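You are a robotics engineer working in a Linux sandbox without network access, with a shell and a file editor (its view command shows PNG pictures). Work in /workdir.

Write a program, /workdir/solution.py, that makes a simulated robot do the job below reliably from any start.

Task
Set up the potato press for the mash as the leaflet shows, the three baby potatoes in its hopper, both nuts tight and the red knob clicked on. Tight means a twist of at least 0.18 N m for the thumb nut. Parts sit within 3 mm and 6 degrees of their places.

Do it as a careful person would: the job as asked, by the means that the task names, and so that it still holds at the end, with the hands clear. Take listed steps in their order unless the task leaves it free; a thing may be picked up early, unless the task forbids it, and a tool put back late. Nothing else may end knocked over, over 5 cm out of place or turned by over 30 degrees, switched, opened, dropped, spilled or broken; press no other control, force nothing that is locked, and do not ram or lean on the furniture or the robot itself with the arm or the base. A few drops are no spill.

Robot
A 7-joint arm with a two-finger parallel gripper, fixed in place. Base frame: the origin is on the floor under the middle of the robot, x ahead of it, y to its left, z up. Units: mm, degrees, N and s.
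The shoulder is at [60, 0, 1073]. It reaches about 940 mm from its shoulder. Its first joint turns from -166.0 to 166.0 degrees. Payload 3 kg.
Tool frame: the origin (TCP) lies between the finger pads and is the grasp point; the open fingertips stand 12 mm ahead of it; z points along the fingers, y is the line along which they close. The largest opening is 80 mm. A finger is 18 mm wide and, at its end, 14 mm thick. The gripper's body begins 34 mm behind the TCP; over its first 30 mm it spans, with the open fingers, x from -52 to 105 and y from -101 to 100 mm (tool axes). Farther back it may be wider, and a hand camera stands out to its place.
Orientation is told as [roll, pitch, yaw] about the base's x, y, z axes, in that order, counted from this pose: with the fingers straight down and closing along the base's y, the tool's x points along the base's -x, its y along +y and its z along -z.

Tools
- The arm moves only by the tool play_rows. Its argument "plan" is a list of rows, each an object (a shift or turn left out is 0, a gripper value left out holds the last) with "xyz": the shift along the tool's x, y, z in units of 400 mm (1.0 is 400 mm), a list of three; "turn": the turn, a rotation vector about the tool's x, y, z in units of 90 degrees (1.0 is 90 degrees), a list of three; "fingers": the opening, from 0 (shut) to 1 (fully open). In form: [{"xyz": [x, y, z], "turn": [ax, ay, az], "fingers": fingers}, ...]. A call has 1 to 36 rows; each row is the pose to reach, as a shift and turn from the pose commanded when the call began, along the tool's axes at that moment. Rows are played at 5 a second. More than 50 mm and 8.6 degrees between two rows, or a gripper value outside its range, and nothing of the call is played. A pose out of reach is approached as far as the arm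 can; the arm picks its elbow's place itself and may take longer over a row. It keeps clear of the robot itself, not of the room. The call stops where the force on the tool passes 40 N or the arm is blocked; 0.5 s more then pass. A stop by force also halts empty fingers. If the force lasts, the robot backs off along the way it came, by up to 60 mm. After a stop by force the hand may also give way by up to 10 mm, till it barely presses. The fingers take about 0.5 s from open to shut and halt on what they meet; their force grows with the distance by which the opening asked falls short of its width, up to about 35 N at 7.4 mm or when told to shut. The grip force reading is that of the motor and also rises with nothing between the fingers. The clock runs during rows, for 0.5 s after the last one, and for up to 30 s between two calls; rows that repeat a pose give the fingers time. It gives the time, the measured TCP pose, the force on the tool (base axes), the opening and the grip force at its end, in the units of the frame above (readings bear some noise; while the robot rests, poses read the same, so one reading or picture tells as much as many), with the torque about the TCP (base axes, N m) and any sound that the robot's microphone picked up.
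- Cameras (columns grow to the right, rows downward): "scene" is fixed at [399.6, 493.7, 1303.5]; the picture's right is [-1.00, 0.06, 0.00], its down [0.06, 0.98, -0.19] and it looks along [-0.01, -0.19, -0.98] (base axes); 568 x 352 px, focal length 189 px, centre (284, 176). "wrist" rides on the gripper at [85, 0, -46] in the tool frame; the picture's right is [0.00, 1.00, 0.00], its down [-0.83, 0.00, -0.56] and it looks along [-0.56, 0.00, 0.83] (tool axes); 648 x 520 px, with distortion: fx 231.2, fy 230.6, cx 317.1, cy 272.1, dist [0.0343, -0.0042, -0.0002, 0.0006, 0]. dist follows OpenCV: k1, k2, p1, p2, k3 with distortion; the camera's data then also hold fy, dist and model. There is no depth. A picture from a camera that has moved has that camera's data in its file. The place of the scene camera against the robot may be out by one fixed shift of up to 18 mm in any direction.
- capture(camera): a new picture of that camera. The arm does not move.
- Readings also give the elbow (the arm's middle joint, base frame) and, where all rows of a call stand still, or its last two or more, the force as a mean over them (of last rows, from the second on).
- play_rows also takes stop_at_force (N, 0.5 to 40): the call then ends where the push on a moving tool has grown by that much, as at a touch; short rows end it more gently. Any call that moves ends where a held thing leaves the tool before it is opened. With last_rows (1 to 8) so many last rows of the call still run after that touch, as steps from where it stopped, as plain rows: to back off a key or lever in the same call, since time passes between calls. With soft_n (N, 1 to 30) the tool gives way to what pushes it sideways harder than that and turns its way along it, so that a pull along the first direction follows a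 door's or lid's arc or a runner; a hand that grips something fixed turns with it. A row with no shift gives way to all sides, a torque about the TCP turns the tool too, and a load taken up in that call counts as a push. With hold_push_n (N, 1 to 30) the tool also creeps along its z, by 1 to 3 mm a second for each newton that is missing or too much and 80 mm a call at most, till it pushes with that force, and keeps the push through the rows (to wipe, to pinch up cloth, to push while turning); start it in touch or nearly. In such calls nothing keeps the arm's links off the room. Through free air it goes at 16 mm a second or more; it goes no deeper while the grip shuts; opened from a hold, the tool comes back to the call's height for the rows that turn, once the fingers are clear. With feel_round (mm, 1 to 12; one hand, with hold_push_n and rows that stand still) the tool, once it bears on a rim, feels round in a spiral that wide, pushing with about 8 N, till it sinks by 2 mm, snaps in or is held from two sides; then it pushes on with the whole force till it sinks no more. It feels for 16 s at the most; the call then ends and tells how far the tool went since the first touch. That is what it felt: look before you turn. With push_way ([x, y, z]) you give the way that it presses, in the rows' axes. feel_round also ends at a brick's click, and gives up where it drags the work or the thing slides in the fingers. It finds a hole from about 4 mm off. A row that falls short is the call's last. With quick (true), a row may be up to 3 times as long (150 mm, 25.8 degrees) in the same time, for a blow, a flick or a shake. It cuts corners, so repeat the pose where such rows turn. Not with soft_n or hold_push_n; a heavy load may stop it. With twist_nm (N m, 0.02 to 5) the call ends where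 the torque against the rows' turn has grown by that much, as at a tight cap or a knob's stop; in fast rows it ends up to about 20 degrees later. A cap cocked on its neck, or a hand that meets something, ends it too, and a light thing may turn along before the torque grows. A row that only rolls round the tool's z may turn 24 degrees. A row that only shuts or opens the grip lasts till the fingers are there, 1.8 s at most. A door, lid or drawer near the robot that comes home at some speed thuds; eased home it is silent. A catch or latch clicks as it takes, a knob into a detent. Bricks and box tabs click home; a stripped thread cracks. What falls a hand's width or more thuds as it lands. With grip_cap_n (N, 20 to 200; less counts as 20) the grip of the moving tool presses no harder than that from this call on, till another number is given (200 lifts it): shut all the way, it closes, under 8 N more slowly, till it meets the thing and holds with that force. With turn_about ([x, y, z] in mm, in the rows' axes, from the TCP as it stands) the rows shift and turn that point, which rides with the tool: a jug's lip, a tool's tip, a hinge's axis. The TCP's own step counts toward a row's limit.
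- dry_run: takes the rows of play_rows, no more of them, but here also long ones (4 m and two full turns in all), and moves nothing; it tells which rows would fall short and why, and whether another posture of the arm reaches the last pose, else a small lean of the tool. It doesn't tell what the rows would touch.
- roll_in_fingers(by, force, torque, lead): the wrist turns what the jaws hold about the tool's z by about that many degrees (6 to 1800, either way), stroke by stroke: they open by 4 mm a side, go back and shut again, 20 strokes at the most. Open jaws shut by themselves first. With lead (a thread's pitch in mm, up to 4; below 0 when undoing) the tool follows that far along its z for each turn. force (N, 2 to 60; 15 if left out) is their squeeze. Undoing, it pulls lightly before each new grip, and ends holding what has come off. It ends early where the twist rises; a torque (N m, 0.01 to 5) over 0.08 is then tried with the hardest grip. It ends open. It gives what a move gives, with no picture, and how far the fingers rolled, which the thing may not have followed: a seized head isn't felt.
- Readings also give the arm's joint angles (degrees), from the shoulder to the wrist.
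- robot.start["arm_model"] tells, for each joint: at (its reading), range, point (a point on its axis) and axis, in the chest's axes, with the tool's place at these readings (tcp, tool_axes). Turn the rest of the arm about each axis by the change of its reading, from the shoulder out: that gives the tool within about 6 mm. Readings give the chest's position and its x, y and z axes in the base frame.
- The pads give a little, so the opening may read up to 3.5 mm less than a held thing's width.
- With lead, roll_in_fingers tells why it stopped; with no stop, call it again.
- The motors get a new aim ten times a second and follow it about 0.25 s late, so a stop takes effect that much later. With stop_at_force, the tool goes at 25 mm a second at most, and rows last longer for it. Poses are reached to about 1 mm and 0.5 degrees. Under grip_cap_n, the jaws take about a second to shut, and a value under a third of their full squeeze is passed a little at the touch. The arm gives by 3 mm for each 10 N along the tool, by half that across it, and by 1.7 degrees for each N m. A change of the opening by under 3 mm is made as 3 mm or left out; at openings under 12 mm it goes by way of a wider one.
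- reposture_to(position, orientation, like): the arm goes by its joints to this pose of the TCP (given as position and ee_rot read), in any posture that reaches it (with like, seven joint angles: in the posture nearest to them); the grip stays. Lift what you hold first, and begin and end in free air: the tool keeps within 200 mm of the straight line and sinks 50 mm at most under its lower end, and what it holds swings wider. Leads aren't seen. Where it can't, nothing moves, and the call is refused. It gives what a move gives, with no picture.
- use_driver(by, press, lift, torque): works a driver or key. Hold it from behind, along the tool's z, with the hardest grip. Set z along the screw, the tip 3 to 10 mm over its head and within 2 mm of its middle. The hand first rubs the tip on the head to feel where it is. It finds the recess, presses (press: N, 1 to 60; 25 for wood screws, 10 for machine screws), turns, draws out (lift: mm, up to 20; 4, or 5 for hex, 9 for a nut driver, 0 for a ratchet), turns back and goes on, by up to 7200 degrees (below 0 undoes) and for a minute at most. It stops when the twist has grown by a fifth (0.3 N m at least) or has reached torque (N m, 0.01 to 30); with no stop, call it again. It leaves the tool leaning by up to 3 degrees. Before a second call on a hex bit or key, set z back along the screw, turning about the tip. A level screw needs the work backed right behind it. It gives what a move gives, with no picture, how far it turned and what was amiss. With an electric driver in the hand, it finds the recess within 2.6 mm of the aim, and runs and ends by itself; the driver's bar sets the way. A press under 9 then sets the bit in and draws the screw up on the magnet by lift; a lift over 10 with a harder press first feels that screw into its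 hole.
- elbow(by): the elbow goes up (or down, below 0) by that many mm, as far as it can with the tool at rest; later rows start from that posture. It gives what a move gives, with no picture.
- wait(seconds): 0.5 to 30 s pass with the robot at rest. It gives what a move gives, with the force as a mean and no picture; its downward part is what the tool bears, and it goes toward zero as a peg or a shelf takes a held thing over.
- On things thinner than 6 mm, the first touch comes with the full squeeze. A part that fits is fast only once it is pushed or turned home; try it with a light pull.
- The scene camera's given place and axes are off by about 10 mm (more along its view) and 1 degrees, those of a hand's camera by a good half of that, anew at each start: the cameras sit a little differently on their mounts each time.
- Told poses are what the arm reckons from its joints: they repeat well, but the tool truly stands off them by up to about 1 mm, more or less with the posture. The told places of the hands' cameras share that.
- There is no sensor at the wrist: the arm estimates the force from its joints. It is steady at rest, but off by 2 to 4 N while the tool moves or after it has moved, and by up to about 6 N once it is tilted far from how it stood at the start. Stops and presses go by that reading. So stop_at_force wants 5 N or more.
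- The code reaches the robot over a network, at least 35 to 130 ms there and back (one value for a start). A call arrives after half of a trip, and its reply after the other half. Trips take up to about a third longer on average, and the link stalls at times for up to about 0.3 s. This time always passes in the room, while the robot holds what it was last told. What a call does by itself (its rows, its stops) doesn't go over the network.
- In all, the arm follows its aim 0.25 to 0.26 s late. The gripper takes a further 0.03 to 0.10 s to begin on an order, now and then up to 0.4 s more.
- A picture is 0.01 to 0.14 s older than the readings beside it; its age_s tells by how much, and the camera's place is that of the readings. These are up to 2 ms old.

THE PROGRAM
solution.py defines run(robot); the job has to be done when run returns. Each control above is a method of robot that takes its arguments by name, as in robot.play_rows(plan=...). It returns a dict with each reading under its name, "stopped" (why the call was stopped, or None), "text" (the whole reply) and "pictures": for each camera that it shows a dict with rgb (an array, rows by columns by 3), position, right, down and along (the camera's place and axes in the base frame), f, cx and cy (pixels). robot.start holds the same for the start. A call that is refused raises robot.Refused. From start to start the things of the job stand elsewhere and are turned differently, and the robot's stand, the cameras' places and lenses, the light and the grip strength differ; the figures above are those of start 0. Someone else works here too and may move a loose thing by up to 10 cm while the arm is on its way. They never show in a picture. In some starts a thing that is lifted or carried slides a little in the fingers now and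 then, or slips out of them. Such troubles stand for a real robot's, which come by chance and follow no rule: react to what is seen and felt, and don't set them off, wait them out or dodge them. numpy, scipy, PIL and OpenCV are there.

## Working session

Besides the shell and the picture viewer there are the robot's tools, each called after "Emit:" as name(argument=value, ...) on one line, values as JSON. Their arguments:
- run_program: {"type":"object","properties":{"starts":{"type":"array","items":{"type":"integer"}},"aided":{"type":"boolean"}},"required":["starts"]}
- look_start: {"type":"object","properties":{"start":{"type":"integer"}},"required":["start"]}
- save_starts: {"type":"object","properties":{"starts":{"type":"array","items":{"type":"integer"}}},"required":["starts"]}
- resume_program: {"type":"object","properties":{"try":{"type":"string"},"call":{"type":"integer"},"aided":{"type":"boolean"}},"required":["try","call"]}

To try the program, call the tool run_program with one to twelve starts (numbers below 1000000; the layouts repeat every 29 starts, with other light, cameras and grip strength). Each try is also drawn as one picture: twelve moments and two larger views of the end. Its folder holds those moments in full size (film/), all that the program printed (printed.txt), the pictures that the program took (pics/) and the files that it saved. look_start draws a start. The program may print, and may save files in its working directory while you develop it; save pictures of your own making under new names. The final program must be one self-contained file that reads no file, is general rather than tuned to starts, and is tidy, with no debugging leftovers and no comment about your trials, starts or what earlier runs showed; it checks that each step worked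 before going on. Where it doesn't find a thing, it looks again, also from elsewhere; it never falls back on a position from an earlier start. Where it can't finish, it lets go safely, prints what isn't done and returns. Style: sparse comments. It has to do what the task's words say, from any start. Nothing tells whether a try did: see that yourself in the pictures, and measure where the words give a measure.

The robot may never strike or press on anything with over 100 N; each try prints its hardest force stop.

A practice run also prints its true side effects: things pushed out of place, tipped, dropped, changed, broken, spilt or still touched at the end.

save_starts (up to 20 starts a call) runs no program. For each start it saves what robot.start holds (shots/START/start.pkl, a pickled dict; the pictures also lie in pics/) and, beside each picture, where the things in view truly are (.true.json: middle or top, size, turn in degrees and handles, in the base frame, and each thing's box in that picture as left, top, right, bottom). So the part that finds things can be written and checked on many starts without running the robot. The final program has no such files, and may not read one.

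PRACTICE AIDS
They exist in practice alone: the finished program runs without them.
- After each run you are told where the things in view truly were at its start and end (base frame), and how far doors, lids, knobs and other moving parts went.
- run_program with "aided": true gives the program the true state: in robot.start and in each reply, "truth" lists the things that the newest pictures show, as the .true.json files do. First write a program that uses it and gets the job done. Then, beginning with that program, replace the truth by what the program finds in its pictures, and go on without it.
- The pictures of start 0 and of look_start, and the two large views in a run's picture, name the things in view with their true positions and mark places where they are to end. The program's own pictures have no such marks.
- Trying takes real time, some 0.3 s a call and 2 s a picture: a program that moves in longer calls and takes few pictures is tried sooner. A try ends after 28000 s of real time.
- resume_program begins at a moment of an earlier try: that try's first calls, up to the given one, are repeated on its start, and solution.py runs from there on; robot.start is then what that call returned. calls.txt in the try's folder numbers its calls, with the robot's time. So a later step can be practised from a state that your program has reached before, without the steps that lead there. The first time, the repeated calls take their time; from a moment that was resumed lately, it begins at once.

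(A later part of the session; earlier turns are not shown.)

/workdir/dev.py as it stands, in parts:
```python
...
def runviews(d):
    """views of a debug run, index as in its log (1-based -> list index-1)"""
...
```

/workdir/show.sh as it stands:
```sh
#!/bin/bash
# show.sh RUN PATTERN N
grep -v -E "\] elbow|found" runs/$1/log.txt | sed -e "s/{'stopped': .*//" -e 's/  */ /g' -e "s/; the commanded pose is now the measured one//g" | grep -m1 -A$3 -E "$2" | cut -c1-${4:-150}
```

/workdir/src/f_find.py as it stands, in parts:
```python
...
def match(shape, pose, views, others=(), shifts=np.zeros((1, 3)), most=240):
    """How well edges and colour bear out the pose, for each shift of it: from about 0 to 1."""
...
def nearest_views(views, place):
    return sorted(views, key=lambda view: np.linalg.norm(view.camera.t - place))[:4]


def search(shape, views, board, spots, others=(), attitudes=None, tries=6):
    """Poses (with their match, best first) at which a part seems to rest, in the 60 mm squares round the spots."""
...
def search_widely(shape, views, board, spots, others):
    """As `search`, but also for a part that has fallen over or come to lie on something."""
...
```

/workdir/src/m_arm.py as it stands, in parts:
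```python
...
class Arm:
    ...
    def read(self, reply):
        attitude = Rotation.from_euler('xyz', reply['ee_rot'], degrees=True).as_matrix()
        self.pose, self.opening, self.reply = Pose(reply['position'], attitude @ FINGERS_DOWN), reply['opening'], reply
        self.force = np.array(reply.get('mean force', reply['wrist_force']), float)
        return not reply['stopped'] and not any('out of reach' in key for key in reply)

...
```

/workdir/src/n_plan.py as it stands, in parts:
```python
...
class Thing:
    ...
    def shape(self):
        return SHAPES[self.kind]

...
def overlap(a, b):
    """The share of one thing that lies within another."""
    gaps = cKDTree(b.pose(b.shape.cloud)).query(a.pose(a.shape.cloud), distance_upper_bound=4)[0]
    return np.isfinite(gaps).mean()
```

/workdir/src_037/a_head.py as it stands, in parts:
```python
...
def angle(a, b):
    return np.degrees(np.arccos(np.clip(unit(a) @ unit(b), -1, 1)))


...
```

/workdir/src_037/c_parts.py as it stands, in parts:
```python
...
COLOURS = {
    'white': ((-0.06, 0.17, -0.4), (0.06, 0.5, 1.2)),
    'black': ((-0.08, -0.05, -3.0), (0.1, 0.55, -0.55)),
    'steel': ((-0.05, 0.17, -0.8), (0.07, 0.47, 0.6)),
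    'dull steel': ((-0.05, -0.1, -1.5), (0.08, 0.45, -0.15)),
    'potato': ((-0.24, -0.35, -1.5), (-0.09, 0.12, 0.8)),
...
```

Emit:
run_program(starts=[200,212,213,214,215,216,217,218,219,220,221,222], aided=true)

```text
start 200: the program ran to its end; ended at 1269 s after 607 calls; force stops 0; side effects: none; picture: runs/039_start200/film.png
truly, at the start (base frame, mm): catch bowl middle [761.0, 292.0, 815.0], turned -70.0 degrees; black spacer middle [607.0, -156.0, 820.0], turned -83.0 degrees; black spacer middle [598.0, -295.0, 820.0], turned -90.0 degrees; hopper cradle middle [773.0, -315.0, 797.0], turned -90.0 degrees; steel hopper middle [768.0, 95.0, 829.0], turned -90.0 degrees; ricing disc middle [611.0, 330.0, 802.0], turned -5.0 degrees; boiled baby potato middle [590.0, 155.0, 806.0], turned -92.0 degrees; boiled baby potato middle [655.0, 101.0, 806.0], turned -22.0 degrees; boiled baby potato middle [607.0, 59.0, 806.0], turned 47.0 degrees; plunger middle [728.0, -572.0, 826.0], turned 46.0 degrees; cross bar middle [666.0, -305.0, 798.0], turned -90.0 degrees; guide bush middle [598.0, -355.0, 801.0], turned -90.0 degrees; thumb nut middle [634.0, -544.0, 787.0], turned -88.0 degrees; thumb nut middle [556.0, -208.0, 799.0], turned -118.0 degrees; palm knob middle [810.0, -465.0, 805.0], turned -90.0 degrees
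truly, at the end (base frame, mm): catch bowl middle [699.0, -100.0, 829.0], turned -101.0 degrees; black spacer middle [698.0, -176.0, 834.0], turned -83.0 degrees; black spacer middle [698.0, -23.0, 834.0], turned -65.0 degrees; hopper cradle middle [698.0, -100.0, 867.0], turned 90.0 degrees; steel hopper middle [697.0, -100.0, 901.0], turned -101.0 degrees; plunger middle [700.0, -100.0, 955.0], turned 77.0 degrees; cross bar middle [699.0, -100.0, 955.0], turned -90.0 degrees; guide bush middle [699.0, -100.0, 961.0], turned -73.0 degrees; thumb nut middle [698.0, -24.0, 968.0], turned -93.0 degrees; thumb nut middle [699.0, -176.0, 968.0], turned -81.0 degrees; palm knob middle [702.0, -100.0, 1004.0], turned 178.0 degrees; press stand middle [699.0, -100.0, 881.0], turned -90.0 degrees; long pastry board middle [698.0, -100.0, 786.0], turned -90.0 degrees; measuring jug middle [946.0, -234.0, 833.0], turned -65.0 degrees

start 212: the program ran to its end; ended at 1260 s after 545 calls; force stops 0; side effects: none; picture: runs/039_start212/film.png
truly, at the start (base frame, mm): catch bowl middle [232.0, 714.0, 815.0], turned -130.0 degrees; black spacer middle [505.0, 223.0, 820.0], turned 58.0 degrees; black spacer middle [439.0, 251.0, 820.0], turned 167.0 degrees; hopper cradle middle [663.0, 289.0, 797.0], turned -45.0 degrees; steel hopper middle [370.0, 575.0, 829.0], turned -45.0 degrees; ricing disc middle [124.0, 629.0, 804.0], turned 71.0 degrees; boiled baby potato middle [201.0, 492.0, 806.0], turned -47.0 degrees; boiled baby potato middle [285.0, 499.0, 806.0], turned 23.0 degrees; boiled baby potato middle [282.0, 436.0, 806.0], turned 92.0 degrees; plunger middle [727.0, 140.0, 838.0], turned -45.0 degrees; cross bar middle [580.0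, 220.0, 798.0], turned -45.0 degrees; guide bush middle [568.0, 137.0, 801.0], turned -45.0 degrees; thumb nut middle [699.0, -29.0, 787.0], turned 136.0 degrees; thumb nut middle [750.0, 28.0, 787.0], turned 12.0 degrees; palm knob middle [814.0, 93.0, 793.0], turned -48.0 degrees; press stand middle [458.0, 388.0, 881.0], turned -45.0 degrees
truly, at the end (base frame, mm): catch bowl middle [458.0, 388.0, 829.0], turned -155.0 degrees; black spacer middle [512.0, 333.0, 834.0], turned 170.0 degrees; hopper cradle middle [458.0, 387.0, 867.0], turned -45.0 degrees; steel hopper middle [458.0, 387.0, 901.0], turned -87.0 degrees; plunger middle [459.0, 387.0, 956.0], turned -20.0 degrees; cross bar middle [458.0, 387.0, 955.0], turned -45.0 degrees; guide bush middle [459.0, 387.0, 960.0], turned -71.0 degrees; thumb nut middle [511.0, 333.0, 968.0], turned -149.0 degrees; thumb nut middle [404.0, 441.0, 968.0], turned 58.0 degrees; palm knob middle [459.0, 387.0, 1005.0], turned 47.0 degrees; press stand middle [458.0, 387.0, 881.0], turned -45.0 degrees; long pastry board middle [458.0, 388.0, 786.0], turned -45.0 degrees; measuring jug middle [728.0, 468.0, 833.0], turned -20.0 degrees

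start 213: the program ran to its end; ended at 1059 s after 472 calls; force stops 0; side effects: none; picture: runs/039_start213/film.png
truly, at the start (base frame, mm): catch bowl middle [225.0, 783.0, 815.0], turned -45.0 degrees; black spacer middle [432.0, 322.0, 820.0], turned -36.0 degrees; black spacer middle [490.0, 285.0, 820.0], turned -45.0 degrees; hopper cradle middle [628.0, 395.0, 797.0], turned -45.0 degrees; steel hopper middle [334.0, 681.0, 829.0], turned -45.0 degrees; ricing disc middle [93.0, 710.0, 804.0], turned 147.0 degrees; boiled baby potato middle [166.0, 598.0, 806.0], turned -47.0 degrees; boiled baby potato middle [250.0, 605.0, 806.0], turned 23.0 degrees; boiled baby potato middle [246.0, 542.0, 806.0], turned 92.0 degrees; plunger middle [692.0, 246.0, 838.0], turned -45.0 degrees; cross bar middle [545.0, 326.0, 798.0], turned -45.0 degrees; guide bush middle [380.0, 345.0, 801.0], turned -123.0 degrees; thumb nut middle [710.0, 120.0, 787.0], turned 70.0 degrees; thumb nut middle [811.0, 223.0, 787.0], turned 29.0 degrees; palm knob middle [760.0, 315.0, 805.0], turned -45.0 degrees; press stand middle [423.0, 494.0, 881.0], turned -45.0 degrees
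truly, at the end (base frame, mm): catch bowl middle [423.0, 494.0, 829.0], turned -63.0 degrees; black spacer middle [477.0, 439.0, 834.0], turned -31.0 degrees; hopper cradle middle [424.0, 494.0, 867.0], turned -45.0 degrees; steel hopper middle [423.0, 494.0, 901.0], turned -50.0 degrees; plunger middle [423.0, 494.0, 956.0], turned -19.0 degrees; cross bar middle [423.0, 494.0, 955.0], turned -45.0 degrees; guide bush middle [423.0, 494.0, 960.0], turned -135.0 degrees; thumb nut middle [477.0, 440.0, 968.0], turned 132.0 degrees; thumb nut middle [369.0, 547.0, 968.0], turned 102.0 degrees; palm knob middle [423.0, 494.0, 1005.0], turned 10.0 degrees; press stand middle [423.0, 494.0, 881.0], turned -45.0 degrees; long pastry board middle [423.0, 494.0, 786.0], turned -45.0 degrees; measuring jug middle [692.0, 574.0, 833.0], turned -20.0 degrees

start 214: the program ran to its end; ended at 1093 s after 497 calls; force stops 0; side effects: none; picture: runs/039_start214/film.png
truly, at the start (base frame, mm): catch bowl middle [225.0, 642.0, 815.0], turned -45.0 degrees; black spacer middle [406.0, 173.0, 820.0], turned 104.0 degrees; black spacer middle [402.0, 227.0, 820.0], turned -19.0 degrees; hopper cradle middle [628.0, 253.0, 797.0], turned -45.0 degrees; steel hopper middle [334.0, 540.0, 829.0], turned -45.0 degrees; ricing disc middle [112.0, 550.0, 804.0], turned -45.0 degrees; boiled baby potato middle [166.0, 456.0, 806.0], turned -47.0 degrees; boiled baby potato middle [250.0, 464.0, 806.0], turned 23.0 degrees; boiled baby potato middle [246.0, 400.0, 806.0], turned 92.0 degrees; plunger middle [692.0, 105.0, 838.0], turned -45.0 degrees; cross bar middle [545.0, 185.0, 798.0], turned -45.0 degrees; guide bush middle [766.0, 31.0,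 790.0], turned 134.0 degrees; thumb nut middle [639.0, -40.0, 790.0], turned -126.0 degrees; thumb nut middle [707.0, 2.0, 787.0], turned -100.0 degrees; palm knob middle [760.0, 174.0, 805.0], turned -45.0 degrees; press stand middle [423.0, 352.0, 881.0], turned -45.0 degrees
truly, at the end (base frame, mm): catch bowl middle [422.0, 353.0, 829.0], turned -58.0 degrees; black spacer middle [368.0, 405.0, 834.0], turned 137.0 degrees; black spacer middle [476.0, 298.0, 834.0], turned -16.0 degrees; hopper cradle middle [423.0, 351.0, 867.0], turned 135.0 degrees; steel hopper middle [422.0, 352.0, 901.0], turned -48.0 degrees; plunger middle [423.0, 353.0, 956.0], turned -10.0 degrees; cross bar middle [422.0, 352.0, 955.0], turned -45.0 degrees; guide bush middle [423.0, 353.0, 960.0], turned 137.0 degrees; thumb nut middle [369.0, 406.0, 968.0], turned -156.0 degrees; thumb nut middle [476.0, 298.0, 968.0], turned -111.0 degrees; palm knob middle [422.0, 354.0, 1005.0], turned 0.0 degrees; press stand middle [422.0, 352.0, 881.0], turned -45.0 degrees; long pastry board middle [423.0, 352.0, 786.0], turned -45.0 degrees; measuring jug middle [692.0, 433.0, 833.0], turned -20.0 degrees

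start 215: the program ran to its end; ended at 1187 s after 781 calls; force stops 0; side effects: none; picture: runs/039_start215/film.png
truly, at the start (base frame, mm): catch bowl middle [295.0, 784.0, 815.0], turned -45.0 degrees; black spacer middle [450.0, 366.0, 820.0], turned 6.0 degrees; black spacer middle [520.0, 299.0, 820.0], turned 149.0 degrees; hopper cradle middle [698.0, 395.0, 797.0], turned -45.0 degrees; steel hopper middle [405.0, 681.0, 829.0], turned -45.0 degrees; ricing disc middle [143.0, 684.0, 804.0], turned -128.0 degrees; boiled baby potato middle [236.0, 598.0, 806.0], turned -47.0 degrees; boiled baby potato middle [321.0, 605.0, 806.0], turned 23.0 degrees; boiled baby potato middle [317.0, 542.0, 806.0], turned 92.0 degrees; plunger middle [762.0, 246.0, 838.0], turned -45.0 degrees; cross bar middle [616.0, 326.0, 798.0], turned -45.0 degrees; guide bush middle [603.0, 243.0, 801.0], turned -45.0 degrees; thumb nut middle [873.0, 227.0, 787.0], turned -107.0 degrees; thumb nut middle [757.0, 98.0, 787.0], turned 150.0 degrees; palm knob middle [797.0, 147.0, 793.0], turned 128.0 degrees
truly, at the end (base frame, mm): catch bowl middle [494.0, 495.0, 829.0], turned -57.0 degrees; black spacer middle [439.0, 549.0, 834.0], turned -160.0 degrees; hopper cradle middle [493.0, 495.0, 867.0], turned -45.0 degrees; ricing disc middle [143.0, 684.0, 804.0], turned -128.0 degrees; cross bar middle [338.0, 677.0, 798.0], turned -75.0 degrees; guide bush middle [603.0, 243.0, 801.0], turned -45.0 degrees; thumb nut middle [873.0, 227.0, 787.0], turned -107.0 degrees; palm knob middle [797.0, 147.0, 793.0], turned 128.0 degrees; press stand middle [493.0, 494.0, 881.0], turned -45.0 degrees; long pastry board middle [494.0, 494.0, 786.0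], turned -45.0 degrees; press leaflet middle [560.0, 850.0, 913.0], turned -53.0 degrees
Stopped, as there is no way to take the bar. Not done: bar, bush, nut, nut, knob

start 216: the program ran to its end; ended at 1074 s after 498 calls; force stops 0; side effects: none; picture: runs/039_start216/film.png
truly, at the start (base frame, mm): catch bowl middle [243.0, 783.0, 813.0], turned -145.0 degrees; black spacer middle [484.0, 233.0, 820.0], turned -122.0 degrees; black spacer middle [456.0, 285.0, 820.0], turned 12.0 degrees; hopper cradle middle [699.0, 324.0, 797.0], turned -45.0 degrees; steel hopper middle [405.0, 610.0, 829.0], turned -45.0 degrees; ricing disc middle [182.0, 621.0, 804.0], turned -45.0 degrees; boiled baby potato middle [237.0, 527.0, 806.0], turned -47.0 degrees; boiled baby potato middle [321.0, 534.0, 806.0], turned 23.0 degrees; boiled baby potato middle [317.0, 471.0, 806.0], turned 92.0 degrees; plunger middle [778.0, 37.0, 826.0], turned 60.0 degrees; cross bar middle [616.0, 255.0, 798.0], turned -45.0 degrees; guide bush middle [603.0, 172.0, 801.0], turned -45.0 degrees; thumb nut middle [843.0, 99.0, 787.0], turned 168.0 degrees; thumb nut middle [690.0, 85.0, 799.0], turned -45.0 degrees; palm knob middle [831.0, 244.0, 805.0], turned -45.0 degrees; press stand middle [494.0, 423.0, 881.0], turned -45.0 degrees
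truly, at the end (base frame, mm): catch bowl middle [494.0, 423.0, 829.0], turned 140.0 degrees; black spacer middle [440.0, 476.0, 834.0], turned -99.0 degrees; black spacer middle [547.0, 369.0, 834.0], turned 10.0 degrees; hopper cradle middle [493.0, 423.0, 867.0], turned -45.0 degrees; steel hopper middle [494.0, 423.0, 901.0], turned -50.0 degrees; plunger middle [494.0, 423.0, 956.0], turned 95.0 degrees; cross bar middle [494.0, 423.0, 955.0], turned -45.0 degrees; guide bush middle [494.0, 423.0, 960.0], turned 122.0 degrees; thumb nut middle [547.0, 369.0, 968.0], turned -127.0 degrees; thumb nut middle [440.0, 476.0, 968.0], turned 13.0 degrees; palm knob middle [494.0, 423.0, 1005.0], turned 0.0 degrees; press stand middle [494.0, 423.0, 881.0], turned -45.0 degrees; long pastry board middle [494.0, 423.0, 786.0], turned -45.0 degrees; measuring jug middle [763.0, 503.0, 833.0], turned -20.0 degrees

start 217: the program ran to its end; ended at 1130 s after 507 calls; force stops 0; side effects: none; picture: runs/039_start217/film.png
truly, at the start (base frame, mm): catch bowl middle [199.0, 739.0, 815.0], turned -45.0 degrees; black spacer middle [415.0, 272.0, 820.0], turned -9.0 degrees; black spacer middle [568.0, 433.0, 820.0], turned 118.0 degrees; hopper cradle middle [628.0, 324.0, 797.0], turned -45.0 degrees; steel hopper middle [334.0, 610.0, 829.0], turned -45.0 degrees; ricing disc middle [83.0, 648.0, 804.0], turned -175.0 degrees; boiled baby potato middle [166.0, 527.0, 806.0], turned -47.0 degrees; boiled baby potato middle [250.0, 534.0, 806.0], turned 23.0 degrees; boiled baby potato middle [246.0, 471.0, 806.0], turned 92.0 degrees; plunger middle [692.0, 175.0, 838.0], turned -45.0 degrees; cross bar middle [545.0, 255.0, 798.0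], turned -45.0 degrees; guide bush middle [756.0, 83.0, 790.0], turned 68.0 degrees; thumb nut middle [638.0, 21.0, 787.0], turned 24.0 degrees; thumb nut middle [701.0, 55.0, 787.0], turned -88.0 degrees; palm knob middle [760.0, 244.0, 805.0], turned -45.0 degrees; press stand middle [423.0, 423.0, 881.0], turned -45.0 degrees
truly, at the end (base frame, mm): catch bowl middle [423.0, 423.0, 829.0], turned -81.0 degrees; black spacer middle [476.0, 369.0, 834.0], turned -9.0 degrees; black spacer middle [369.0, 477.0, 834.0], turned 144.0 degrees; hopper cradle middle [424.0, 422.0, 867.0], turned -45.0 degrees; steel hopper middle [424.0, 422.0, 901.0], turned -51.0 degrees; plunger middle [424.0, 423.0, 956.0], turned -10.0 degrees; cross bar middle [423.0, 423.0, 955.0], turned -45.0 degrees; guide bush middle [424.0, 423.0, 960.0], turned -151.0 degrees; thumb nut middle [370.0, 476.0, 968.0], turned 27.0 degrees; thumb nut middle [477.0, 369.0, 968.0], turned -71.0 degrees; palm knob middle [424.0, 423.0, 1005.0], turned 10.0 degrees; press stand middle [423.0, 423.0, 881.0], turned -45.0 degrees; long pastry board middle [423.0, 423.0, 786.0], turned -45.0 degrees; measuring jug middle [692.0, 503.0, 833.0], turned -20.0 degrees

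start 218: the program ran to its end; ended at 1096 s after 510 calls; force stops 0; side effects: none; picture: runs/039_start218/film.png
truly, at the start (base frame, mm): catch bowl middle [168.0, 773.0, 814.0], turned -34.0 degrees; black spacer middle [451.0, 253.0, 820.0], turned -45.0 degrees; black spacer middle [689.0, 48.0, 808.0], turned -3.0 degrees; hopper cradle middle [628.0, 324.0, 797.0], turned -45.0 degrees; steel hopper middle [334.0, 610.0, 829.0], turned -45.0 degrees; ricing disc middle [63.0, 652.0, 804.0], turned -152.0 degrees; boiled baby potato middle [166.0, 527.0, 806.0], turned -47.0 degrees; boiled baby potato middle [250.0, 534.0, 806.0], turned 23.0 degrees; boiled baby potato middle [246.0, 471.0, 806.0], turned 92.0 degrees; plunger middle [691.0, 176.0, 838.0], turned -45.0 degrees; cross bar middle [545.0, 255.0, 798.0], turned -45.0 degrees; guide bush middle [641.0, 8.0, 790.0], turned -93.0 degrees; thumb nut middle [390.0, 264.0, 799.0], turned -61.0 degrees; thumb nut middle [789.0, 154.0, 787.0], turned 67.0 degrees; palm knob middle [760.0, 244.0, 805.0], turned -45.0 degrees; press stand middle [423.0, 423.0, 881.0], turned -45.0 degrees
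truly, at the end (base frame, mm): catch bowl middle [423.0, 424.0, 829.0], turned -110.0 degrees; black spacer middle [476.0, 369.0, 834.0], turned 26.0 degrees; hopper cradle middle [423.0, 424.0, 867.0], turned -45.0 degrees; steel hopper middle [424.0, 424.0, 901.0], turned -49.0 degrees; plunger middle [424.0, 424.0, 956.0], turned -10.0 degrees; cross bar middle [423.0, 423.0, 955.0], turned -45.0 degrees; guide bush middle [423.0, 423.0, 960.0], turned -102.0 degrees; thumb nut middle [476.0, 369.0, 968.0], turned -25.0 degrees; thumb nut middle [369.0, 477.0, 968.0], turned 178.0 degrees; palm knob middle [424.0, 424.0, 1005.0], turned 10.0 degrees; press stand middle [423.0, 423.0, 881.0], turned -45.0 degrees; long pastry board middle [423.0, 423.0, 786.0], turned -45.0 degrees; measuring jug middle [692.0, 504.0, 833.0], turned -20.0 degrees; press leaflet middle [470.0, 785.0, 913.0], turned -44.0 degrees

start 219: the program ran to its end; ended at 1111 s after 471 calls; force stops 0; side effects: none; picture: runs/039_start219/film.png
truly, at the start (base frame, mm): catch bowl middle [270.0, 779.0, 815.0], turned -45.0 degrees; black spacer middle [555.0, 248.0, 820.0], turned 71.0 degrees; black spacer middle [731.0, 26.0, 808.0], turned -6.0 degrees; hopper cradle middle [698.0, 324.0, 797.0], turned -45.0 degrees; steel hopper middle [405.0, 610.0, 829.0], turned -45.0 degrees; ricing disc middle [182.0, 621.0, 804.0], turned -45.0 degrees; boiled baby potato middle [236.0, 527.0, 806.0], turned -47.0 degrees; boiled baby potato middle [321.0, 534.0, 806.0], turned 23.0 degrees; boiled baby potato middle [317.0, 471.0, 806.0], turned 92.0 degrees; plunger middle [762.0, 176.0, 838.0], turned -45.0 degrees; cross bar middle [616.0, 256.0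, 798.0], turned -45.0 degrees; guide bush middle [484.0, 270.0, 801.0], turned -39.0 degrees; thumb nut middle [804.0, 77.0, 787.0], turned 123.0 degrees; thumb nut middle [690.0, 85.0, 799.0], turned -45.0 degrees; palm knob middle [831.0, 244.0, 805.0], turned -45.0 degrees; press stand middle [493.0, 423.0, 881.0], turned -45.0 degrees
truly, at the end (base frame, mm): catch bowl middle [494.0, 423.0, 829.0], turned -71.0 degrees; black spacer middle [548.0, 369.0, 834.0], turned 87.0 degrees; black spacer middle [439.0, 476.0, 834.0], turned 39.0 degrees; hopper cradle middle [494.0, 422.0, 867.0], turned -45.0 degrees; steel hopper middle [493.0, 422.0, 901.0], turned -50.0 degrees; plunger middle [494.0, 423.0, 956.0], turned -20.0 degrees; cross bar middle [493.0, 423.0, 955.0], turned -45.0 degrees; guide bush middle [494.0, 423.0, 960.0], turned -54.0 degrees; thumb nut middle [547.0, 369.0, 968.0], turned -166.0 degrees; thumb nut middle [440.0, 477.0, 968.0], turned 31.0 degrees; palm knob middle [494.0, 423.0, 1005.0], turned -10.0 degrees; press stand middle [493.0, 423.0, 881.0], turned -45.0 degrees; long pastry board middle [493.0, 423.0, 786.0], turned -45.0 degrees; measuring jug middle [763.0, 504.0, 833.0], turned -20.0 degrees; press leaflet middle [529.0, 794.0, 913.0], turned -50.0 degrees

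start 220: the program ran to its end; ended at 1271 s after 596 calls; force stops 0; side effects: none; picture: runs/039_start220/film.png
truly, at the start (base frame, mm): catch bowl middle [331.0, 748.0, 815.0], turned -45.0 degrees; black spacer middle [471.0, 316.0, 820.0], turned -135.0 degrees; black spacer middle [513.0, 337.0, 820.0], turned 92.0 degrees; hopper cradle middle [734.0, 360.0, 797.0], turned -45.0 degrees; steel hopper middle [440.0, 646.0, 829.0], turned -45.0 degrees; ricing disc middle [153.0, 687.0, 803.0], turned -76.0 degrees; boiled baby potato middle [272.0, 562.0, 806.0], turned -47.0 degrees; boiled baby potato middle [356.0, 570.0, 806.0], turned 23.0 degrees; boiled baby potato middle [352.0, 506.0, 806.0], turned 92.0 degrees; plunger middle [798.0, 211.0, 838.0], turned -45.0 degrees; cross bar middle [651.0, 291.0, 798.0], turned -45.0 degrees; guide bush middle [638.0, 207.0, 801.0], turned -45.0 degrees; thumb nut middle [683.0, 163.0, 799.0], turned -45.0 degrees; thumb nut middle [737.0, 47.0, 787.0], turned 104.0 degrees; palm knob middle [818.0, 80.0, 793.0], turned -151.0 degrees; press stand middle [529.0, 458.0, 881.0], turned -45.0 degrees
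truly, at the end (base frame, mm): catch bowl middle [530.0, 459.0, 829.0], turned -66.0 degrees; black spacer middle [476.0, 512.0, 834.0], turned -121.0 degrees; black spacer middle [583.0, 403.0, 834.0], turned 106.0 degrees; hopper cradle middle [530.0, 457.0, 867.0], turned -45.0 degrees; steel hopper middle [530.0, 457.0, 901.0], turned -41.0 degrees; plunger middle [530.0, 458.0, 956.0], turned -18.0 degrees; cross bar middle [529.0, 458.0, 955.0], turned -45.0 degrees; guide bush middle [530.0, 458.0, 960.0], turned -45.0 degrees; thumb nut middle [583.0, 404.0, 968.0], turned -3.0 degrees; thumb nut middle [476.0, 512.0, 968.0], turned 114.0 degrees; palm knob middle [531.0, 459.0, 1005.0], turned -116.0 degrees; press stand middle [529.0, 458.0, 881.0], turned -45.0 degrees; long pastry board middle [529.0, 458.0, 786.0], turned -45.0 degrees; measuring jug middle [798.0, 539.0, 833.0], turned -20.0 degrees

start 221: the program ran to its end; ended at 1116 s after 508 calls; force stops 0; side effects: none; picture: runs/039_start221/film.png
truly, at the start (base frame, mm): catch bowl middle [238.0, 716.0, 815.0], turned -58.0 degrees; black spacer middle [438.0, 224.0, 820.0], turned -138.0 degrees; black spacer middle [525.0, 179.0, 820.0], turned -45.0 degrees; hopper cradle middle [663.0, 288.0, 797.0], turned -45.0 degrees; steel hopper middle [370.0, 575.0, 829.0], turned -45.0 degrees; ricing disc middle [146.0, 624.0, 804.0], turned -142.0 degrees; boiled baby potato middle [201.0, 491.0, 806.0], turned -47.0 degrees; boiled baby potato middle [286.0, 499.0, 806.0], turned 23.0 degrees; boiled baby potato middle [282.0, 436.0, 806.0], turned 92.0 degrees; plunger middle [727.0, 140.0, 838.0], turned -45.0 degrees; cross bar middle [581.0, 220.0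, 798.0], turned -45.0 degrees; guide bush middle [692.0, -7.0, 790.0], turned 117.0 degrees; thumb nut middle [612.0, 92.0, 799.0], turned -45.0 degrees; thumb nut middle [754.0, 25.0, 787.0], turned -7.0 degrees; palm knob middle [795.0, 209.0, 805.0], turned -45.0 degrees; press stand middle [458.0, 387.0, 881.0], turned -45.0 degrees
truly, at the end (base frame, mm): catch bowl middle [462.0, 387.0, 829.0], turned -81.0 degrees; black spacer middle [405.0, 441.0, 834.0], turned -126.0 degrees; black spacer middle [513.0, 333.0, 834.0], turned -33.0 degrees; hopper cradle middle [460.0, 387.0, 867.0], turned -45.0 degrees; steel hopper middle [461.0, 388.0, 901.0], turned -72.0 degrees; plunger middle [460.0, 388.0, 956.0], turned -21.0 degrees; cross bar middle [459.0, 387.0, 955.0], turned -45.0 degrees; guide bush middle [460.0, 387.0, 960.0], turned 164.0 degrees; thumb nut middle [405.0, 441.0, 968.0], turned 28.0 degrees; thumb nut middle [513.0, 333.0, 968.0], turned 49.0 degrees; palm knob middle [460.0, 388.0, 1005.0], turned 0.0 degrees; press stand middle [459.0, 387.0, 881.0], turned -45.0 degrees; long pastry board middle [459.0, 388.0, 786.0], turned -45.0 degrees; measuring jug middle [728.0, 468.0, 833.0], turned -20.0 degrees; press leaflet middle [511.0, 723.0, 913.0], turned -44.0 degrees

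start 222: the program ran to its end; ended at 1086 s after 500 calls; force stops 0; side effects: none; picture: runs/039_start222/film.png
truly, at the start (base frame, mm): catch bowl middle [201.0, 768.0, 815.0], turned -75.0 degrees; black spacer middle [400.0, 300.0, 820.0], turned 52.0 degrees; black spacer middle [490.0, 214.0, 820.0], turned -45.0 degrees; hopper cradle middle [628.0, 324.0, 797.0], turned -45.0 degrees; steel hopper middle [334.0, 610.0, 829.0], turned -45.0 degrees; ricing disc middle [111.0, 621.0, 804.0], turned -45.0 degrees; boiled baby potato middle [166.0, 527.0, 806.0], turned -47.0 degrees; boiled baby potato middle [250.0, 534.0, 806.0], turned 23.0 degrees; boiled baby potato middle [246.0, 471.0, 806.0], turned 92.0 degrees; plunger middle [691.0, 176.0, 838.0], turned -45.0 degrees; cross bar middle [545.0, 255.0, 798.0], turned -45.0 degrees; guide bush middle [532.0, 172.0, 801.0], turned -45.0 degrees; thumb nut middle [750.0, 92.0, 787.0], turned 78.0 degrees; thumb nut middle [687.0, 48.0, 787.0], turned 140.0 degrees; palm knob middle [760.0, 244.0, 805.0], turned -45.0 degrees
truly, at the end (base frame, mm): catch bowl middle [423.0, 422.0, 829.0], turned -109.0 degrees; black spacer middle [368.0, 477.0, 834.0], turned 59.0 degrees; black spacer middle [477.0, 369.0, 834.0], turned -28.0 degrees; hopper cradle middle [423.0, 423.0, 867.0], turned -45.0 degrees; steel hopper middle [423.0, 423.0, 901.0], turned -49.0 degrees; plunger middle [423.0, 424.0, 956.0], turned -10.0 degrees; cross bar middle [422.0, 423.0, 955.0], turned -45.0 degrees; guide bush middle [423.0, 423.0, 960.0], turned -10.0 degrees; thumb nut middle [476.0, 369.0, 968.0], turned 141.0 degrees; thumb nut middle [369.0, 477.0, 968.0], turned 174.0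 degrees; palm knob middle [423.0, 424.0, 1005.0], turned 10.0 degrees; press stand middle [422.0, 423.0, 881.0], turned -45.0 degrees; long pastry board middle [423.0, 423.0, 786.0], turned -45.0 degrees; measuring jug middle [692.0, 504.0, 833.0], turned -20.0 degrees
```

```bash
cd /workdir && grep -v -E "\] elbow" runs/039_start215/log.txt | sed -e "s/{'stopped': .*//" -e 's/  */ /g' -e "s/; the commanded pose is now the measured one//g" | grep -v -E "in hand|follow|closed|gripped" | cut -c1-125 | head -120
```

```text
[1] stand 0.5 [494. 485.8 792. ] 45.8
[12] stand [493.4 494. 792.1] 45.1 61.5 [ -1.4 -38.7 448.6] ERR [-0.4 -0. -0.3] t0
[13] found cradle 70 [214.5 75. 4.7] 0.0 ERR [-0.3 -0.6 0.1] t0
[13] found bar 71 [204.8 -31.8 5.7] 0.0 ERR [ 0.1 -0.8 0.1] t0
[13] found knob 89 [459.3 -31. 1.2] 0.0 ERR [ 0.4 -0.6 -0.3] t0
[13] found nut 71 [464.9 -93.9 -5. ] 0.0 ERR [ 0.8 -1.1 -0.2] t0
[13] found nut 34 [455. 78.9 -5. ] 0.0 ERR [ 1.8 -1.4 -0.1] t0
[13] found potato 56 [-159.1 -91.3 14.2] 0.0 ERR [ 0.7 0.2 -0.3] t35
[13] found potato 52 [-255. -107.2 14.2] 0.0 ERR [-1.2 -0.2 -0.4] t35
[13] found potato 51 [-202. -43.6 14.2] 0.0 ERR [ 1.3 -0.8 -0.4] t35
[13] found bowl 71 [-344.7 64.9 23.5] 0.0 ERR [-0.3 0.6 -0.7] t0
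[13] found plunger 59 [364.5 15.3 45.9] 0.0 ERR [-0.2 -1.3 -0. ] t0
[13] found hopper 40 [-195. 70.5 37. ] 0.0 ERR [-0.2 -0.6 -0.2] t0
[13] found spacer 70 [ 155.7 -118.7 27.9] 0.0 ERR [ 0.2 -1. -0.1] t0
[13] found spacer 64 [ 58.6 -120.6 27.9] 0.0 ERR [ 0.3 -1.3 -0.1] t0
[13] found bush 77 [254.4 -99.8 9.4] 0.0 ERR [-0. -0.7 -0.5] t0
[13] found disc 39 [-382.4 -112.4 12.6] 0.0 ERR [-0.4 -0.6 -0.7] t0
[13] ===== bowl t 52.9
[13] pick [-344.7 64.9 23.5] lean 10.0 cost 0.1
[14] relook 67 [-0.5 -0.3 -0.1] ERR [ 0.2 0.9 -0.6] t0
[16] down 0.3 
[18] seat 64 [-0.4 0. -0.1] 0.1 true [ 0.6 0.1 -0.4] t0
[19] ===== spacer t 114.5
[20] pick [ 58.6 -120.6 27.9] lean 0.0 cost 2.2
[21] relook 62 [-0.3 -0.2 0. ] ERR [ 0.6 -1.1 -0.1] t0
[23] down 0.1 
[25] seat 50 [ 0.4 -0.2 0. ] 0.3 true [-0.5 -0.7 0.1] t0
[25] ===== spacer t 150.3
[26] pick [ 155.7 -118.7 27.9] lean 0.0 cost 2.2
[27] relook 72 [-0.2 -0.1 0. ] ERR [ 0.4 -0.9 -0.1] t0
[29] down 0.5 
[31] seat 24 [-0.3 0. -0. ] 0.1 true [-0.8 -0.8 0.1] t0
[32] seat 32 [-0.1 0.1 0.1] 0.2 true [-0.8 -0.8 0.1] t0
[32] ===== cradle t 192.1
[33] pick [214.5 75. 4.7] lean 5.0 cost 0.2
[34] relook 67 [-0.3 0.2 0.2] ERR [ 0.1 -0.8 -0.1] t0
[36] down 94.8 stopped in row 8: the force on the tool 
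[36] down 95.3 stopped in row 3: the force on the tool 
[38] down 86.1 stopped in row 10: the force on the tool 
[38] down 66.2 stopped in row 8: the force on the tool 
[38] felt [-0.4 -0.1 -2.8] stopped in row 5: it sank and bears again, or is held from two sides; 
[38] down 63.3 stopped in row 3: the force on the tool 
[39] MISHAP the cradle is held the wrong way at [-13.9 -44.4 199. ] 
[39] ===== cradle t 248.5
[39] parking cradle [-319.5 -0.7 12.7] 10.0 lean 19.8
[40] down 0.1 
[45] gone cradle
[45] gone disc
[45] found cradle 71 [-319.9 -1.5 4.9] 0.0 ERR [ 0.1 0. -0. ] t0
[45] found disc 40 [358.9 6.8 9.6] 172.4 ERR [-609.3 438.6 2.2] t0
[51] pick [-319.9 -1.4 4.9] lean 0.0 cost 0.1
[52] relook 49 [-0.2 0.5 0. ] ERR [ 0.3 -0.5 -0.1] t0
[54] down 0.2 
[56] seat 60 [ 0.2 -0.2 0. ] 0.3 true [-0.3 0.1 0.1] t0
[56] ===== hopper t 377.7
[57] pick [-195. 70.4 37. ] lean 0.0 cost 0.0
[58] relook 48 [-0.2 -0.3 0. ] ERR [ 0.1 -0.3 -0.2] t0
[60] down -0.3 
[62] seat 38 [-0.3 0.6 -0.1] 0.2 true [ 0.3 -0.2 -0. ] t0
[62] ===== disc t 408.8
[63] seat 11 [ 0.2 -0. -0. ] 0.1 true [-382.7 -112.3 -84.4] t0
[64] seat 18 [-0.7 -0.3 -0.6] 0.3 true [-382.7 -112.3 -84.4] t0
[65] seat 15 [-0.1 -0.8 -0.5] 0.4 true [-382.7 -112.3 -84.4] t0
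[65] seat at best 18 [11.3 -1.4 -1.7] 32.8
[65] ===== potato t 419.7
[65] pick [-254.6 -107.6 14.2] lean 0.0 cost 1.1
[66] relook 43 [-0.9 -0.7 -0. ] ERR [-0.3 1. -0.4] t35
[66] down -0.2 
[67] potato in hopper 24 [ 1.4 -20.3 101.4] ERR [ 5.6 -3.8 -68.6] t152
[67] ===== potato t 485.2
[67] pick [-202. -43.5 14.2] lean 0.0 cost 1.1
[68] relook 36 [-0.4 -0.8 0. ] ERR [ 1.7 -0.1 -0.4] t35
[68] down -0.4 
[69] potato in hopper 25 [ -8.1 -13.9 101.4] ERR [ -6.1 19. -65.5] t153
[69] potato in hopper 12 [-15.9 6.3 101.4] ERR [-14.9 -0.8 -65.5] t153
[70] potato in hopper 32 [ -8.3 -13.9 101.4] ERR [ -6.1 18.8 -65.5] t153
[70] potato in hopper 14 [-16.3 5.1 101.4] ERR [-13.8 -0.3 -65.6] t153
[71] potato in hopper 30 [ -6.7 -14.7 101.4] ERR [ -6.6 20.6 -65.5] t153
[71] potato in hopper 16 [-24.2 -0.9 101.4] ERR [ -3.9 -1.6 -65.6] t153
[71] ===== potato t 534.5
[71] pick [-159.2 -91.1 14.2] lean 0.0 cost 1.1
[72] relook 48 [0.1 0. 0.1] ERR [ 0.5 0. -0.4] t35
[72] false alarm 31.9 2.0
[72] down 0.4 
[73] potato in hopper 28 [-12.6 -10.7 101.4] ERR [ -5.2 11.6 -66.5] t153
[73] potato in hopper 26 [ 10.4 6.5 101.4] ERR [ 11.3 -8.5 -67.6] t111
[73] potato in hopper 19 [ 8.1 -20.2 101.4] ERR [ -6.3 1.9 -67.6] t161
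[73] ===== plunger t 588.6
[73] pick [364.7 15.1 46. ] lean 0.0 cost 0.0
[74] relook 61 [ 0.1 0.2 -0. ] ERR [-0.4 -1.2 -0.1] t0
[76] down 0.1 
[78] plunger 38 40 [ 22. -32.9 225.7] 25.0 ERR [ 3.2 19.5 -55.2] t0
[78] ===== bar t 621.7
[80] relook 76 [-0.8 0.1 0. ] ERR [ 0.8 -0.9 0.1] t0
[81] parking bar [-240. 20. 0.] 0.0 lean 0.2
[82] down 0.6 
[84] relook 56 [ 0.2 -0.6 -0. ] ERR [ 0.4 -0.4 0.1] t0
[85] parking bar [-240. 20. 0.] 0.0 lean 0.4
[86] down -0.3 
[88] relook 54 [-0.1 -0.2 0. ] ERR [ 0.1 -0.5 0.1] t0
[89] MISHAP the bar is not held as planned at [-206.6 -0.3 12.7] 
[89] ===== bar t 679.0
[97] plunger 37 40 [-27.8 -27.3 227.2] 22.4 ERR [ 19.9 -1. -55.9] t0
[98] relook 63 [-0.4 0.2 -0. ] ERR [-0.2 -0.2 0.1] t0
[99] MISHAP stopped in row 5: the held thing left the tool at [-207.5 -1.1 64.1] 
[99] ===== bar t 728.1
[107] plunger 37 40 [-29.3 -29.4 225.7] 24.3 ERR [ 21.2 -0.9 -54.9] t0
[108] relook 63 [-0.4 -0.2 -0. ] ERR [ 0.8 -0.2 0.1] t0
[109] parking bar [-240. 20. 0.] 0.0 lean 0.3
[110] down 0.6 
[112] relook 63 [-0.2 0.6 0. ] ERR [ 0.1 -1.3 0.1] t0
[113] MISHAP stopped in row 6: the held thing left the tool at [-207.1 1.2 63.9] 
[113] ===== bar t 795.4
[121] plunger 36 40 [-24. -24.8 229.5] 18.9 ERR [ 17.7 -0.4 -57.1] t0
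[121] pick [-240.7 20. 5.7] lean 20.0 cost 2.0
[122] relook 63 [-0.6 0.8 0.1] ERR [ 0.4 -1.1 0.1] t0
[123] MISHAP the bar is not held as planned at [-208.5 1.2 15.7] 
[123] ===== bar t 838.9
[131] plunger 35 40 [-20.1 -20.4 231.6] 15.6 ERR [ 15. -1. -58.5] t0
[131] pick [-240.5 20. 5.8] lean 20.0 cost 2.0
```

View /workdir/runs/039_start215/film.png

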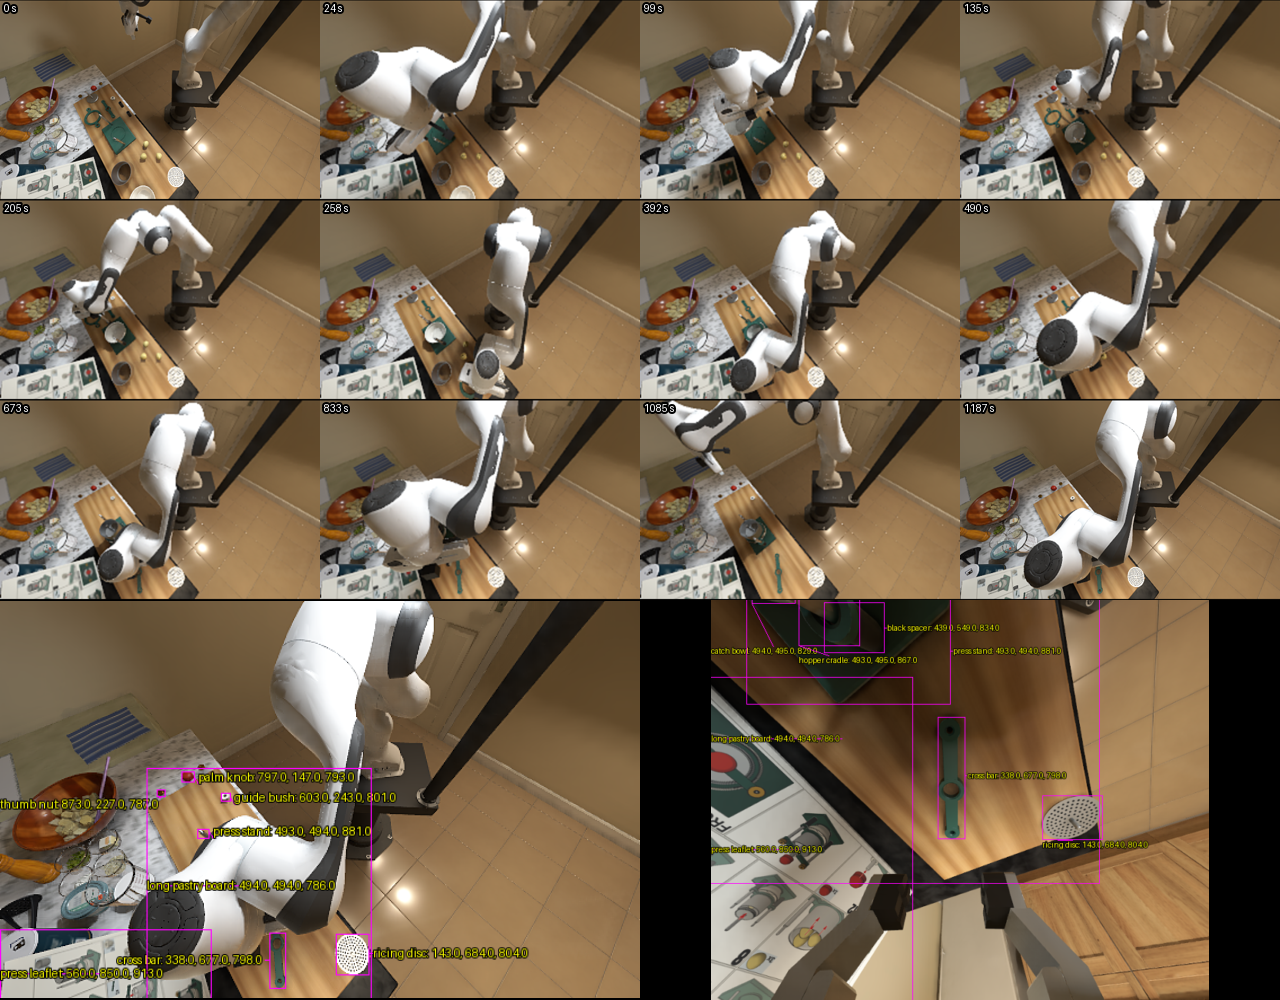

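```bash
cd /workdir && cat > t42.py <<'EOF'
import glob,re,collections
S=collections.defaultdict(list); Fd=collections.defaultdict(list)
for f in sorted(glob.glob('runs/03[0-9]_*/log.txt')):
    kind=None; cur=None
    for l in open(f):
        m=re.search(r'===== (\w+) t',l)
        if m: kind=m[1]; cur=[]; S[kind].append((cur,f[5:17]))
        m=re.search(r'\] seat (\d+) .*true \[(.*?)\]',l)
        if m and sum(float(x)**2 for x in m[2].split())<25: cur.append(int(m[1]))
        m=re.search(r'\[1[23]\] found (\w+) (\d+)',l)
        if m: Fd[m[1]].append((int(m[2]),f[5:17]))
for k,v in S.items():
    v=[x for x in v if x[0]]
    if v: print(k,len(v),'worst best-of:',sorted((max(c),c,n) for c,n in v)[:4])
for k,v in Fd.items(): print('found',k,sorted(v)[:4])
EOF
python3 t42.py | cut -c1-230; ./show.sh 039_start215 "===== cradle" 14 200
```

```text
bowl 49 worst best-of: [(50, [50], '035_start155'), (52, [52], '030_start95/'), (53, [53], '039_start213'), (56, [56], '030_start97/')]
spacer 97 worst best-of: [(27, [17, 24, 27], '039_start219'), (28, [28], '030_start104'), (28, [28], '032_start135'), (29, [19, 29], '035_start157')]
cradle 48 worst best-of: [(45, [45], '030_start95/'), (47, [47], '032_start135'), (47, [47], '036_start159'), (48, [48], '030_start97/')]
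hopper 48 worst best-of: [(18, [15, 18, 18], '039_start212'), (18, [17, 18, 18], '030_start94/'), (20, [18, 20], '039_start213'), (20, [20], '035_start135')]
disc 47 worst best-of: [(30, [30], '035_start157'), (37, [37], '030_start94/'), (37, [37], '030_start95/'), (37, [37], '039_start214')]
bar 48 worst best-of: [(52, [52], '030_start100'), (55, [55], '039_start220'), (56, [56], '030_start98/'), (56, [56], '035_start158')]
bush 48 worst best-of: [(65, [65], '035_start157'), (65, [65], '036_start159'), (66, [66], '039_start213'), (69, [69], '030_start91/')]
nut 92 worst best-of: [(17, [17, 13, 14], '032_start121'), (52, [52], '030_start91/'), (53, [53], '030_start88/'), (54, [54], '030_start98/')]
knob 44 worst best-of: [(69, [69], '030_start95/'), (72, [72], '035_start158'), (73, [73], '035_start121'), (76, [76], '039_start213')]
found cradle [(67, '030_start95/'), (67, '035_start158'), (68, '030_start94/'), (68, '030_start98/')]
found bar [(71, '030_start95/'), (71, '031_start20/'), (71, '035_start153'), (71, '035_start154')]
found knob [(71, '030_start96/'), (71, '035_start154'), (75, '039_start212'), (77, '035_start151')]
found nut [(34, '039_start215'), (39, '039_start218'), (41, '032_start118'), (44, '030_start99/')]
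found potato [(30, '039_start200'), (34, '039_start214'), (35, '032_start142'), (37, '039_start200')]
found bowl [(60, '039_start221'), (65, '032_start139'), (65, '035_start139'), (65, '035_start158')]
found plunger [(52, '035_start158'), (53, '039_start216'), (55, '030_start100'), (59, '039_start215')]
found disc [(39, '039_start215'), (42, '039_start217'), (44, '031_start22/'), (47, '032_start138')]
found hopper [(37, '030_start95/'), (40, '039_start215'), (41, '035_start155'), (42, '030_start105')]
found spacer [(40, '030_start88/'), (44, '030_start98/'), (45, '032_start136'), (45, '035_start154')]
found bush [(53, '030_start98/'), (54, '032_start141'), (55, '035_start159'), (56, '030_start97/')]
[32] ===== cradle t 192.1
[33] follow 37 [ 0.1 0.7 -0. ] -2.9 ERR [-1. -0.4 -0.3] t0
[33] pick [214.5 75. 4.7] lean 5.0 cost 0.2
[34] relook 67 [-0.3 0.2 0.2] ERR [ 0.1 -0.8 -0.1] t0
[34] closed 13.7 34.2 [-0.5 -0.5 -0.3]
[35] gripped 42 ERR [ 0.6 -0.4 -0. ] t0
[36] in hand 50 [36] 51 [36] 53 [36] [ 0.3 -0.3 0.2] [-0. -0.1 0.2] 13.7 [36] ERR [-0.1 -0.2 -0.3] t0
[36] down 94.8 stopped in row 8: the force on the tool 
[36] down 95.3 stopped in row 3: the force on the tool 
[37] in hand 6 [37] 50 [37] SLID [37] 55 [37] [ 0.3 -0.5 -1.9] [-0.7 8.7 -1.4] 13.7 [37] ERR [ 0.5 -0. 0.2] t9
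[38] in hand 41 [38] 50 [38] 46 [38] [ 0.2 -0.1 0.3] [-0.1 0.2 0. ] 13.7 [38] ERR [0.7 0.1 0.2] t0
[38] down 86.1 stopped in row 10: the force on the tool 
[38] down 66.2 stopped in row 8: the force on the tool 
[38] felt [-0.4 -0.1 -2.8] stopped in row 5: it sank and bears again, or is held from two sides; 
[38] down 63.3 stopped in row 3: the force on the tool 
```

```bash
cd /workdir && grep -h -o -E "\] plunger [0-9]+ [0-9]+" runs/03[5-9]_*/log.txt | awk '{print $3}' | sort -n | uniq -c | head -12 | tr '\n' ';'; echo; cat > t43.py <<'EOF'
exec(open('dev.py').read())
from multiprocessing import Pool
def job(d):
    V=runviews(d); views=[V[i] for i in range(2,7)]; v=V[14]; out=[d[5:]]
    for kind in ('disc','plunger'):
        t=[t for t in v.things if t.kind==kind]
        if not t: return None
        t=t[0]; near=nearest_views(views,t.middle); oth=[(o.shape,o.pose) for o in v.things if o is not t]
        for hi in (0.6,1.1):
            COLOURS['steel']=((-0.05, 0.17, -0.8), (0.07, 0.47, hi))
            out.append(round(100*match(t.shape,t.pose,near,oth)[0]))
    # best false disc / plunger with all else known
    spots = v.board(np.mgrid[-540:601:60, -125:236:60, 0:1].reshape(3, -1).T)
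    for kind in ('disc',):
        t=[t for t in v.things if t.kind==kind][0]
        f=[(s,p) for s,p in search_widely(t.shape,views,v.board,spots,[(o.shape,o.pose) for o in v.things]) if all(overlap(Thing(kind,p),o)<0.3 for o in v.things)]
        out.append([(round(100*s),round(angle(p.axis,Z)),min((round(np.linalg.norm((p(t.shape.middle)-o.middle)[:2])),o.kind) for o in v.things)) for s,p in f[:2]])
    return out
ds=[d for d in sorted(glob.glob('runs/039_*')+glob.glob('runs/035_*15*')) if os.path.exists(d+'/meta.pkl')]
with Pool(2) as p:
    for r in p.map(job,ds): print(r)
EOF
time python3 t43.py
```

```text
      1 34;      3 35;      1 36;      3 37;      1 38;      1 39;      1 45;      2 46;      2 47;      2 48;      2 49;      2 50;
Still running in the background as job /tmp/bash_jobs.1000/dabbbaa07a2e (pid 9685).
```

```bash
cat /tmp/bash_jobs.1000/dabbbaa07a2e/stdout | cut -c1-170; cat /tmp/bash_jobs.1000/dabbbaa07a2e/stderr | tail -4
```

```text
      1 34;      3 35;      1 36;      3 37;      1 38;      1 39;      1 45;      2 46;      2 47;      2 48;      2 49;      2 50;
['035_start151', 57, 77, 63, 63, [(36, 149, (190, 'cradle')), (30, 25, (180, 'cradle'))]]
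['035_start152', 66, 77, 64, 64, [(38, 150, (188, 'cradle')), (34, 0, (191, 'cradle'))]]
['035_start153', 64, 69, 61, 61, [(35, 156, (192, 'cradle'))]]
['035_start154', 64, 75, 63, 63, [(35, 155, (191, 'cradle')), (29, 28, (188, 'cradle'))]]
['035_start155', 59, 76, 63, 63, [(37, 147, (133, 'nut')), (29, 38, (19, 'bowl'))]]
['035_start156', 64, 76, 64, 64, [(38, 149, (192, 'cradle')), (38, 149, (191, 'cradle'))]]
['035_start157', 60, 76, 63, 63, [(36, 154, (192, 'cradle')), (30, 26, (182, 'cradle'))]]
['035_start158', 58, 73, 52, 52, [(38, 154, (191, 'cradle')), (38, 155, (191, 'cradle'))]]
['035_start159', 60, 76, 67, 67, [(37, 145, (144, 'knob')), (35, 151, (155, 'spacer'))]]
['039_start200', 73, 73, 62, 62, [(36, 155, (192, 'cradle')), (29, 24, (181, 'cradle'))]]
['039_start212', 67, 74, 62, 62, [(38, 148, (167, 'hopper')), (38, 148, (159, 'hopper'))]]
['039_start213', 65, 76, 64, 64, [(37, 150, (189, 'cradle')), (36, 149, (191, 'cradle'))]]
['039_start214', 67, 75, 66, 67, [(37, 148, (149, 'knob')), (35, 149, (190, 'cradle'))]]
['039_start215', 39, 75, 59, 59, [(36, 156, (187, 'cradle')), (34, 149, (188, 'cradle'))]]
['039_start216', 57, 77, 53, 53, [(35, 41, (135, 'bowl')), (35, 151, (187, 'cradle'))]]
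['039_start217', 50, 50, 57, 58, [(73, 0, (144, 'potato')), (63, 1, (144, 'potato'))]]
['039_start218', 62, 76, 64, 64, [(29, 0, (191, 'cradle')), (28, 30, (196, 'cradle'))]]
['039_start219', 70, 72, 64, 64, [(35, 148, (189, 'cradle')), (23, 149, (29, 'bowl'))]]
['039_start220', 74, 74, 64, 64, [(37, 147, (230, 'plunger')), (36, 150, (190, 'cradle'))]]
['039_start221', 61, 69, 64, 64, [(33, 151, (193, 'cradle')), (32, 146, (161, 'knob'))]]
['039_start222', 51, 74, 66, 66, [(36, 151, (190, 'cradle')), (30, 24, (179, 'cradle'))]]

real	13m34.541s
user	23m39.790s
sys	0m1.009s
```

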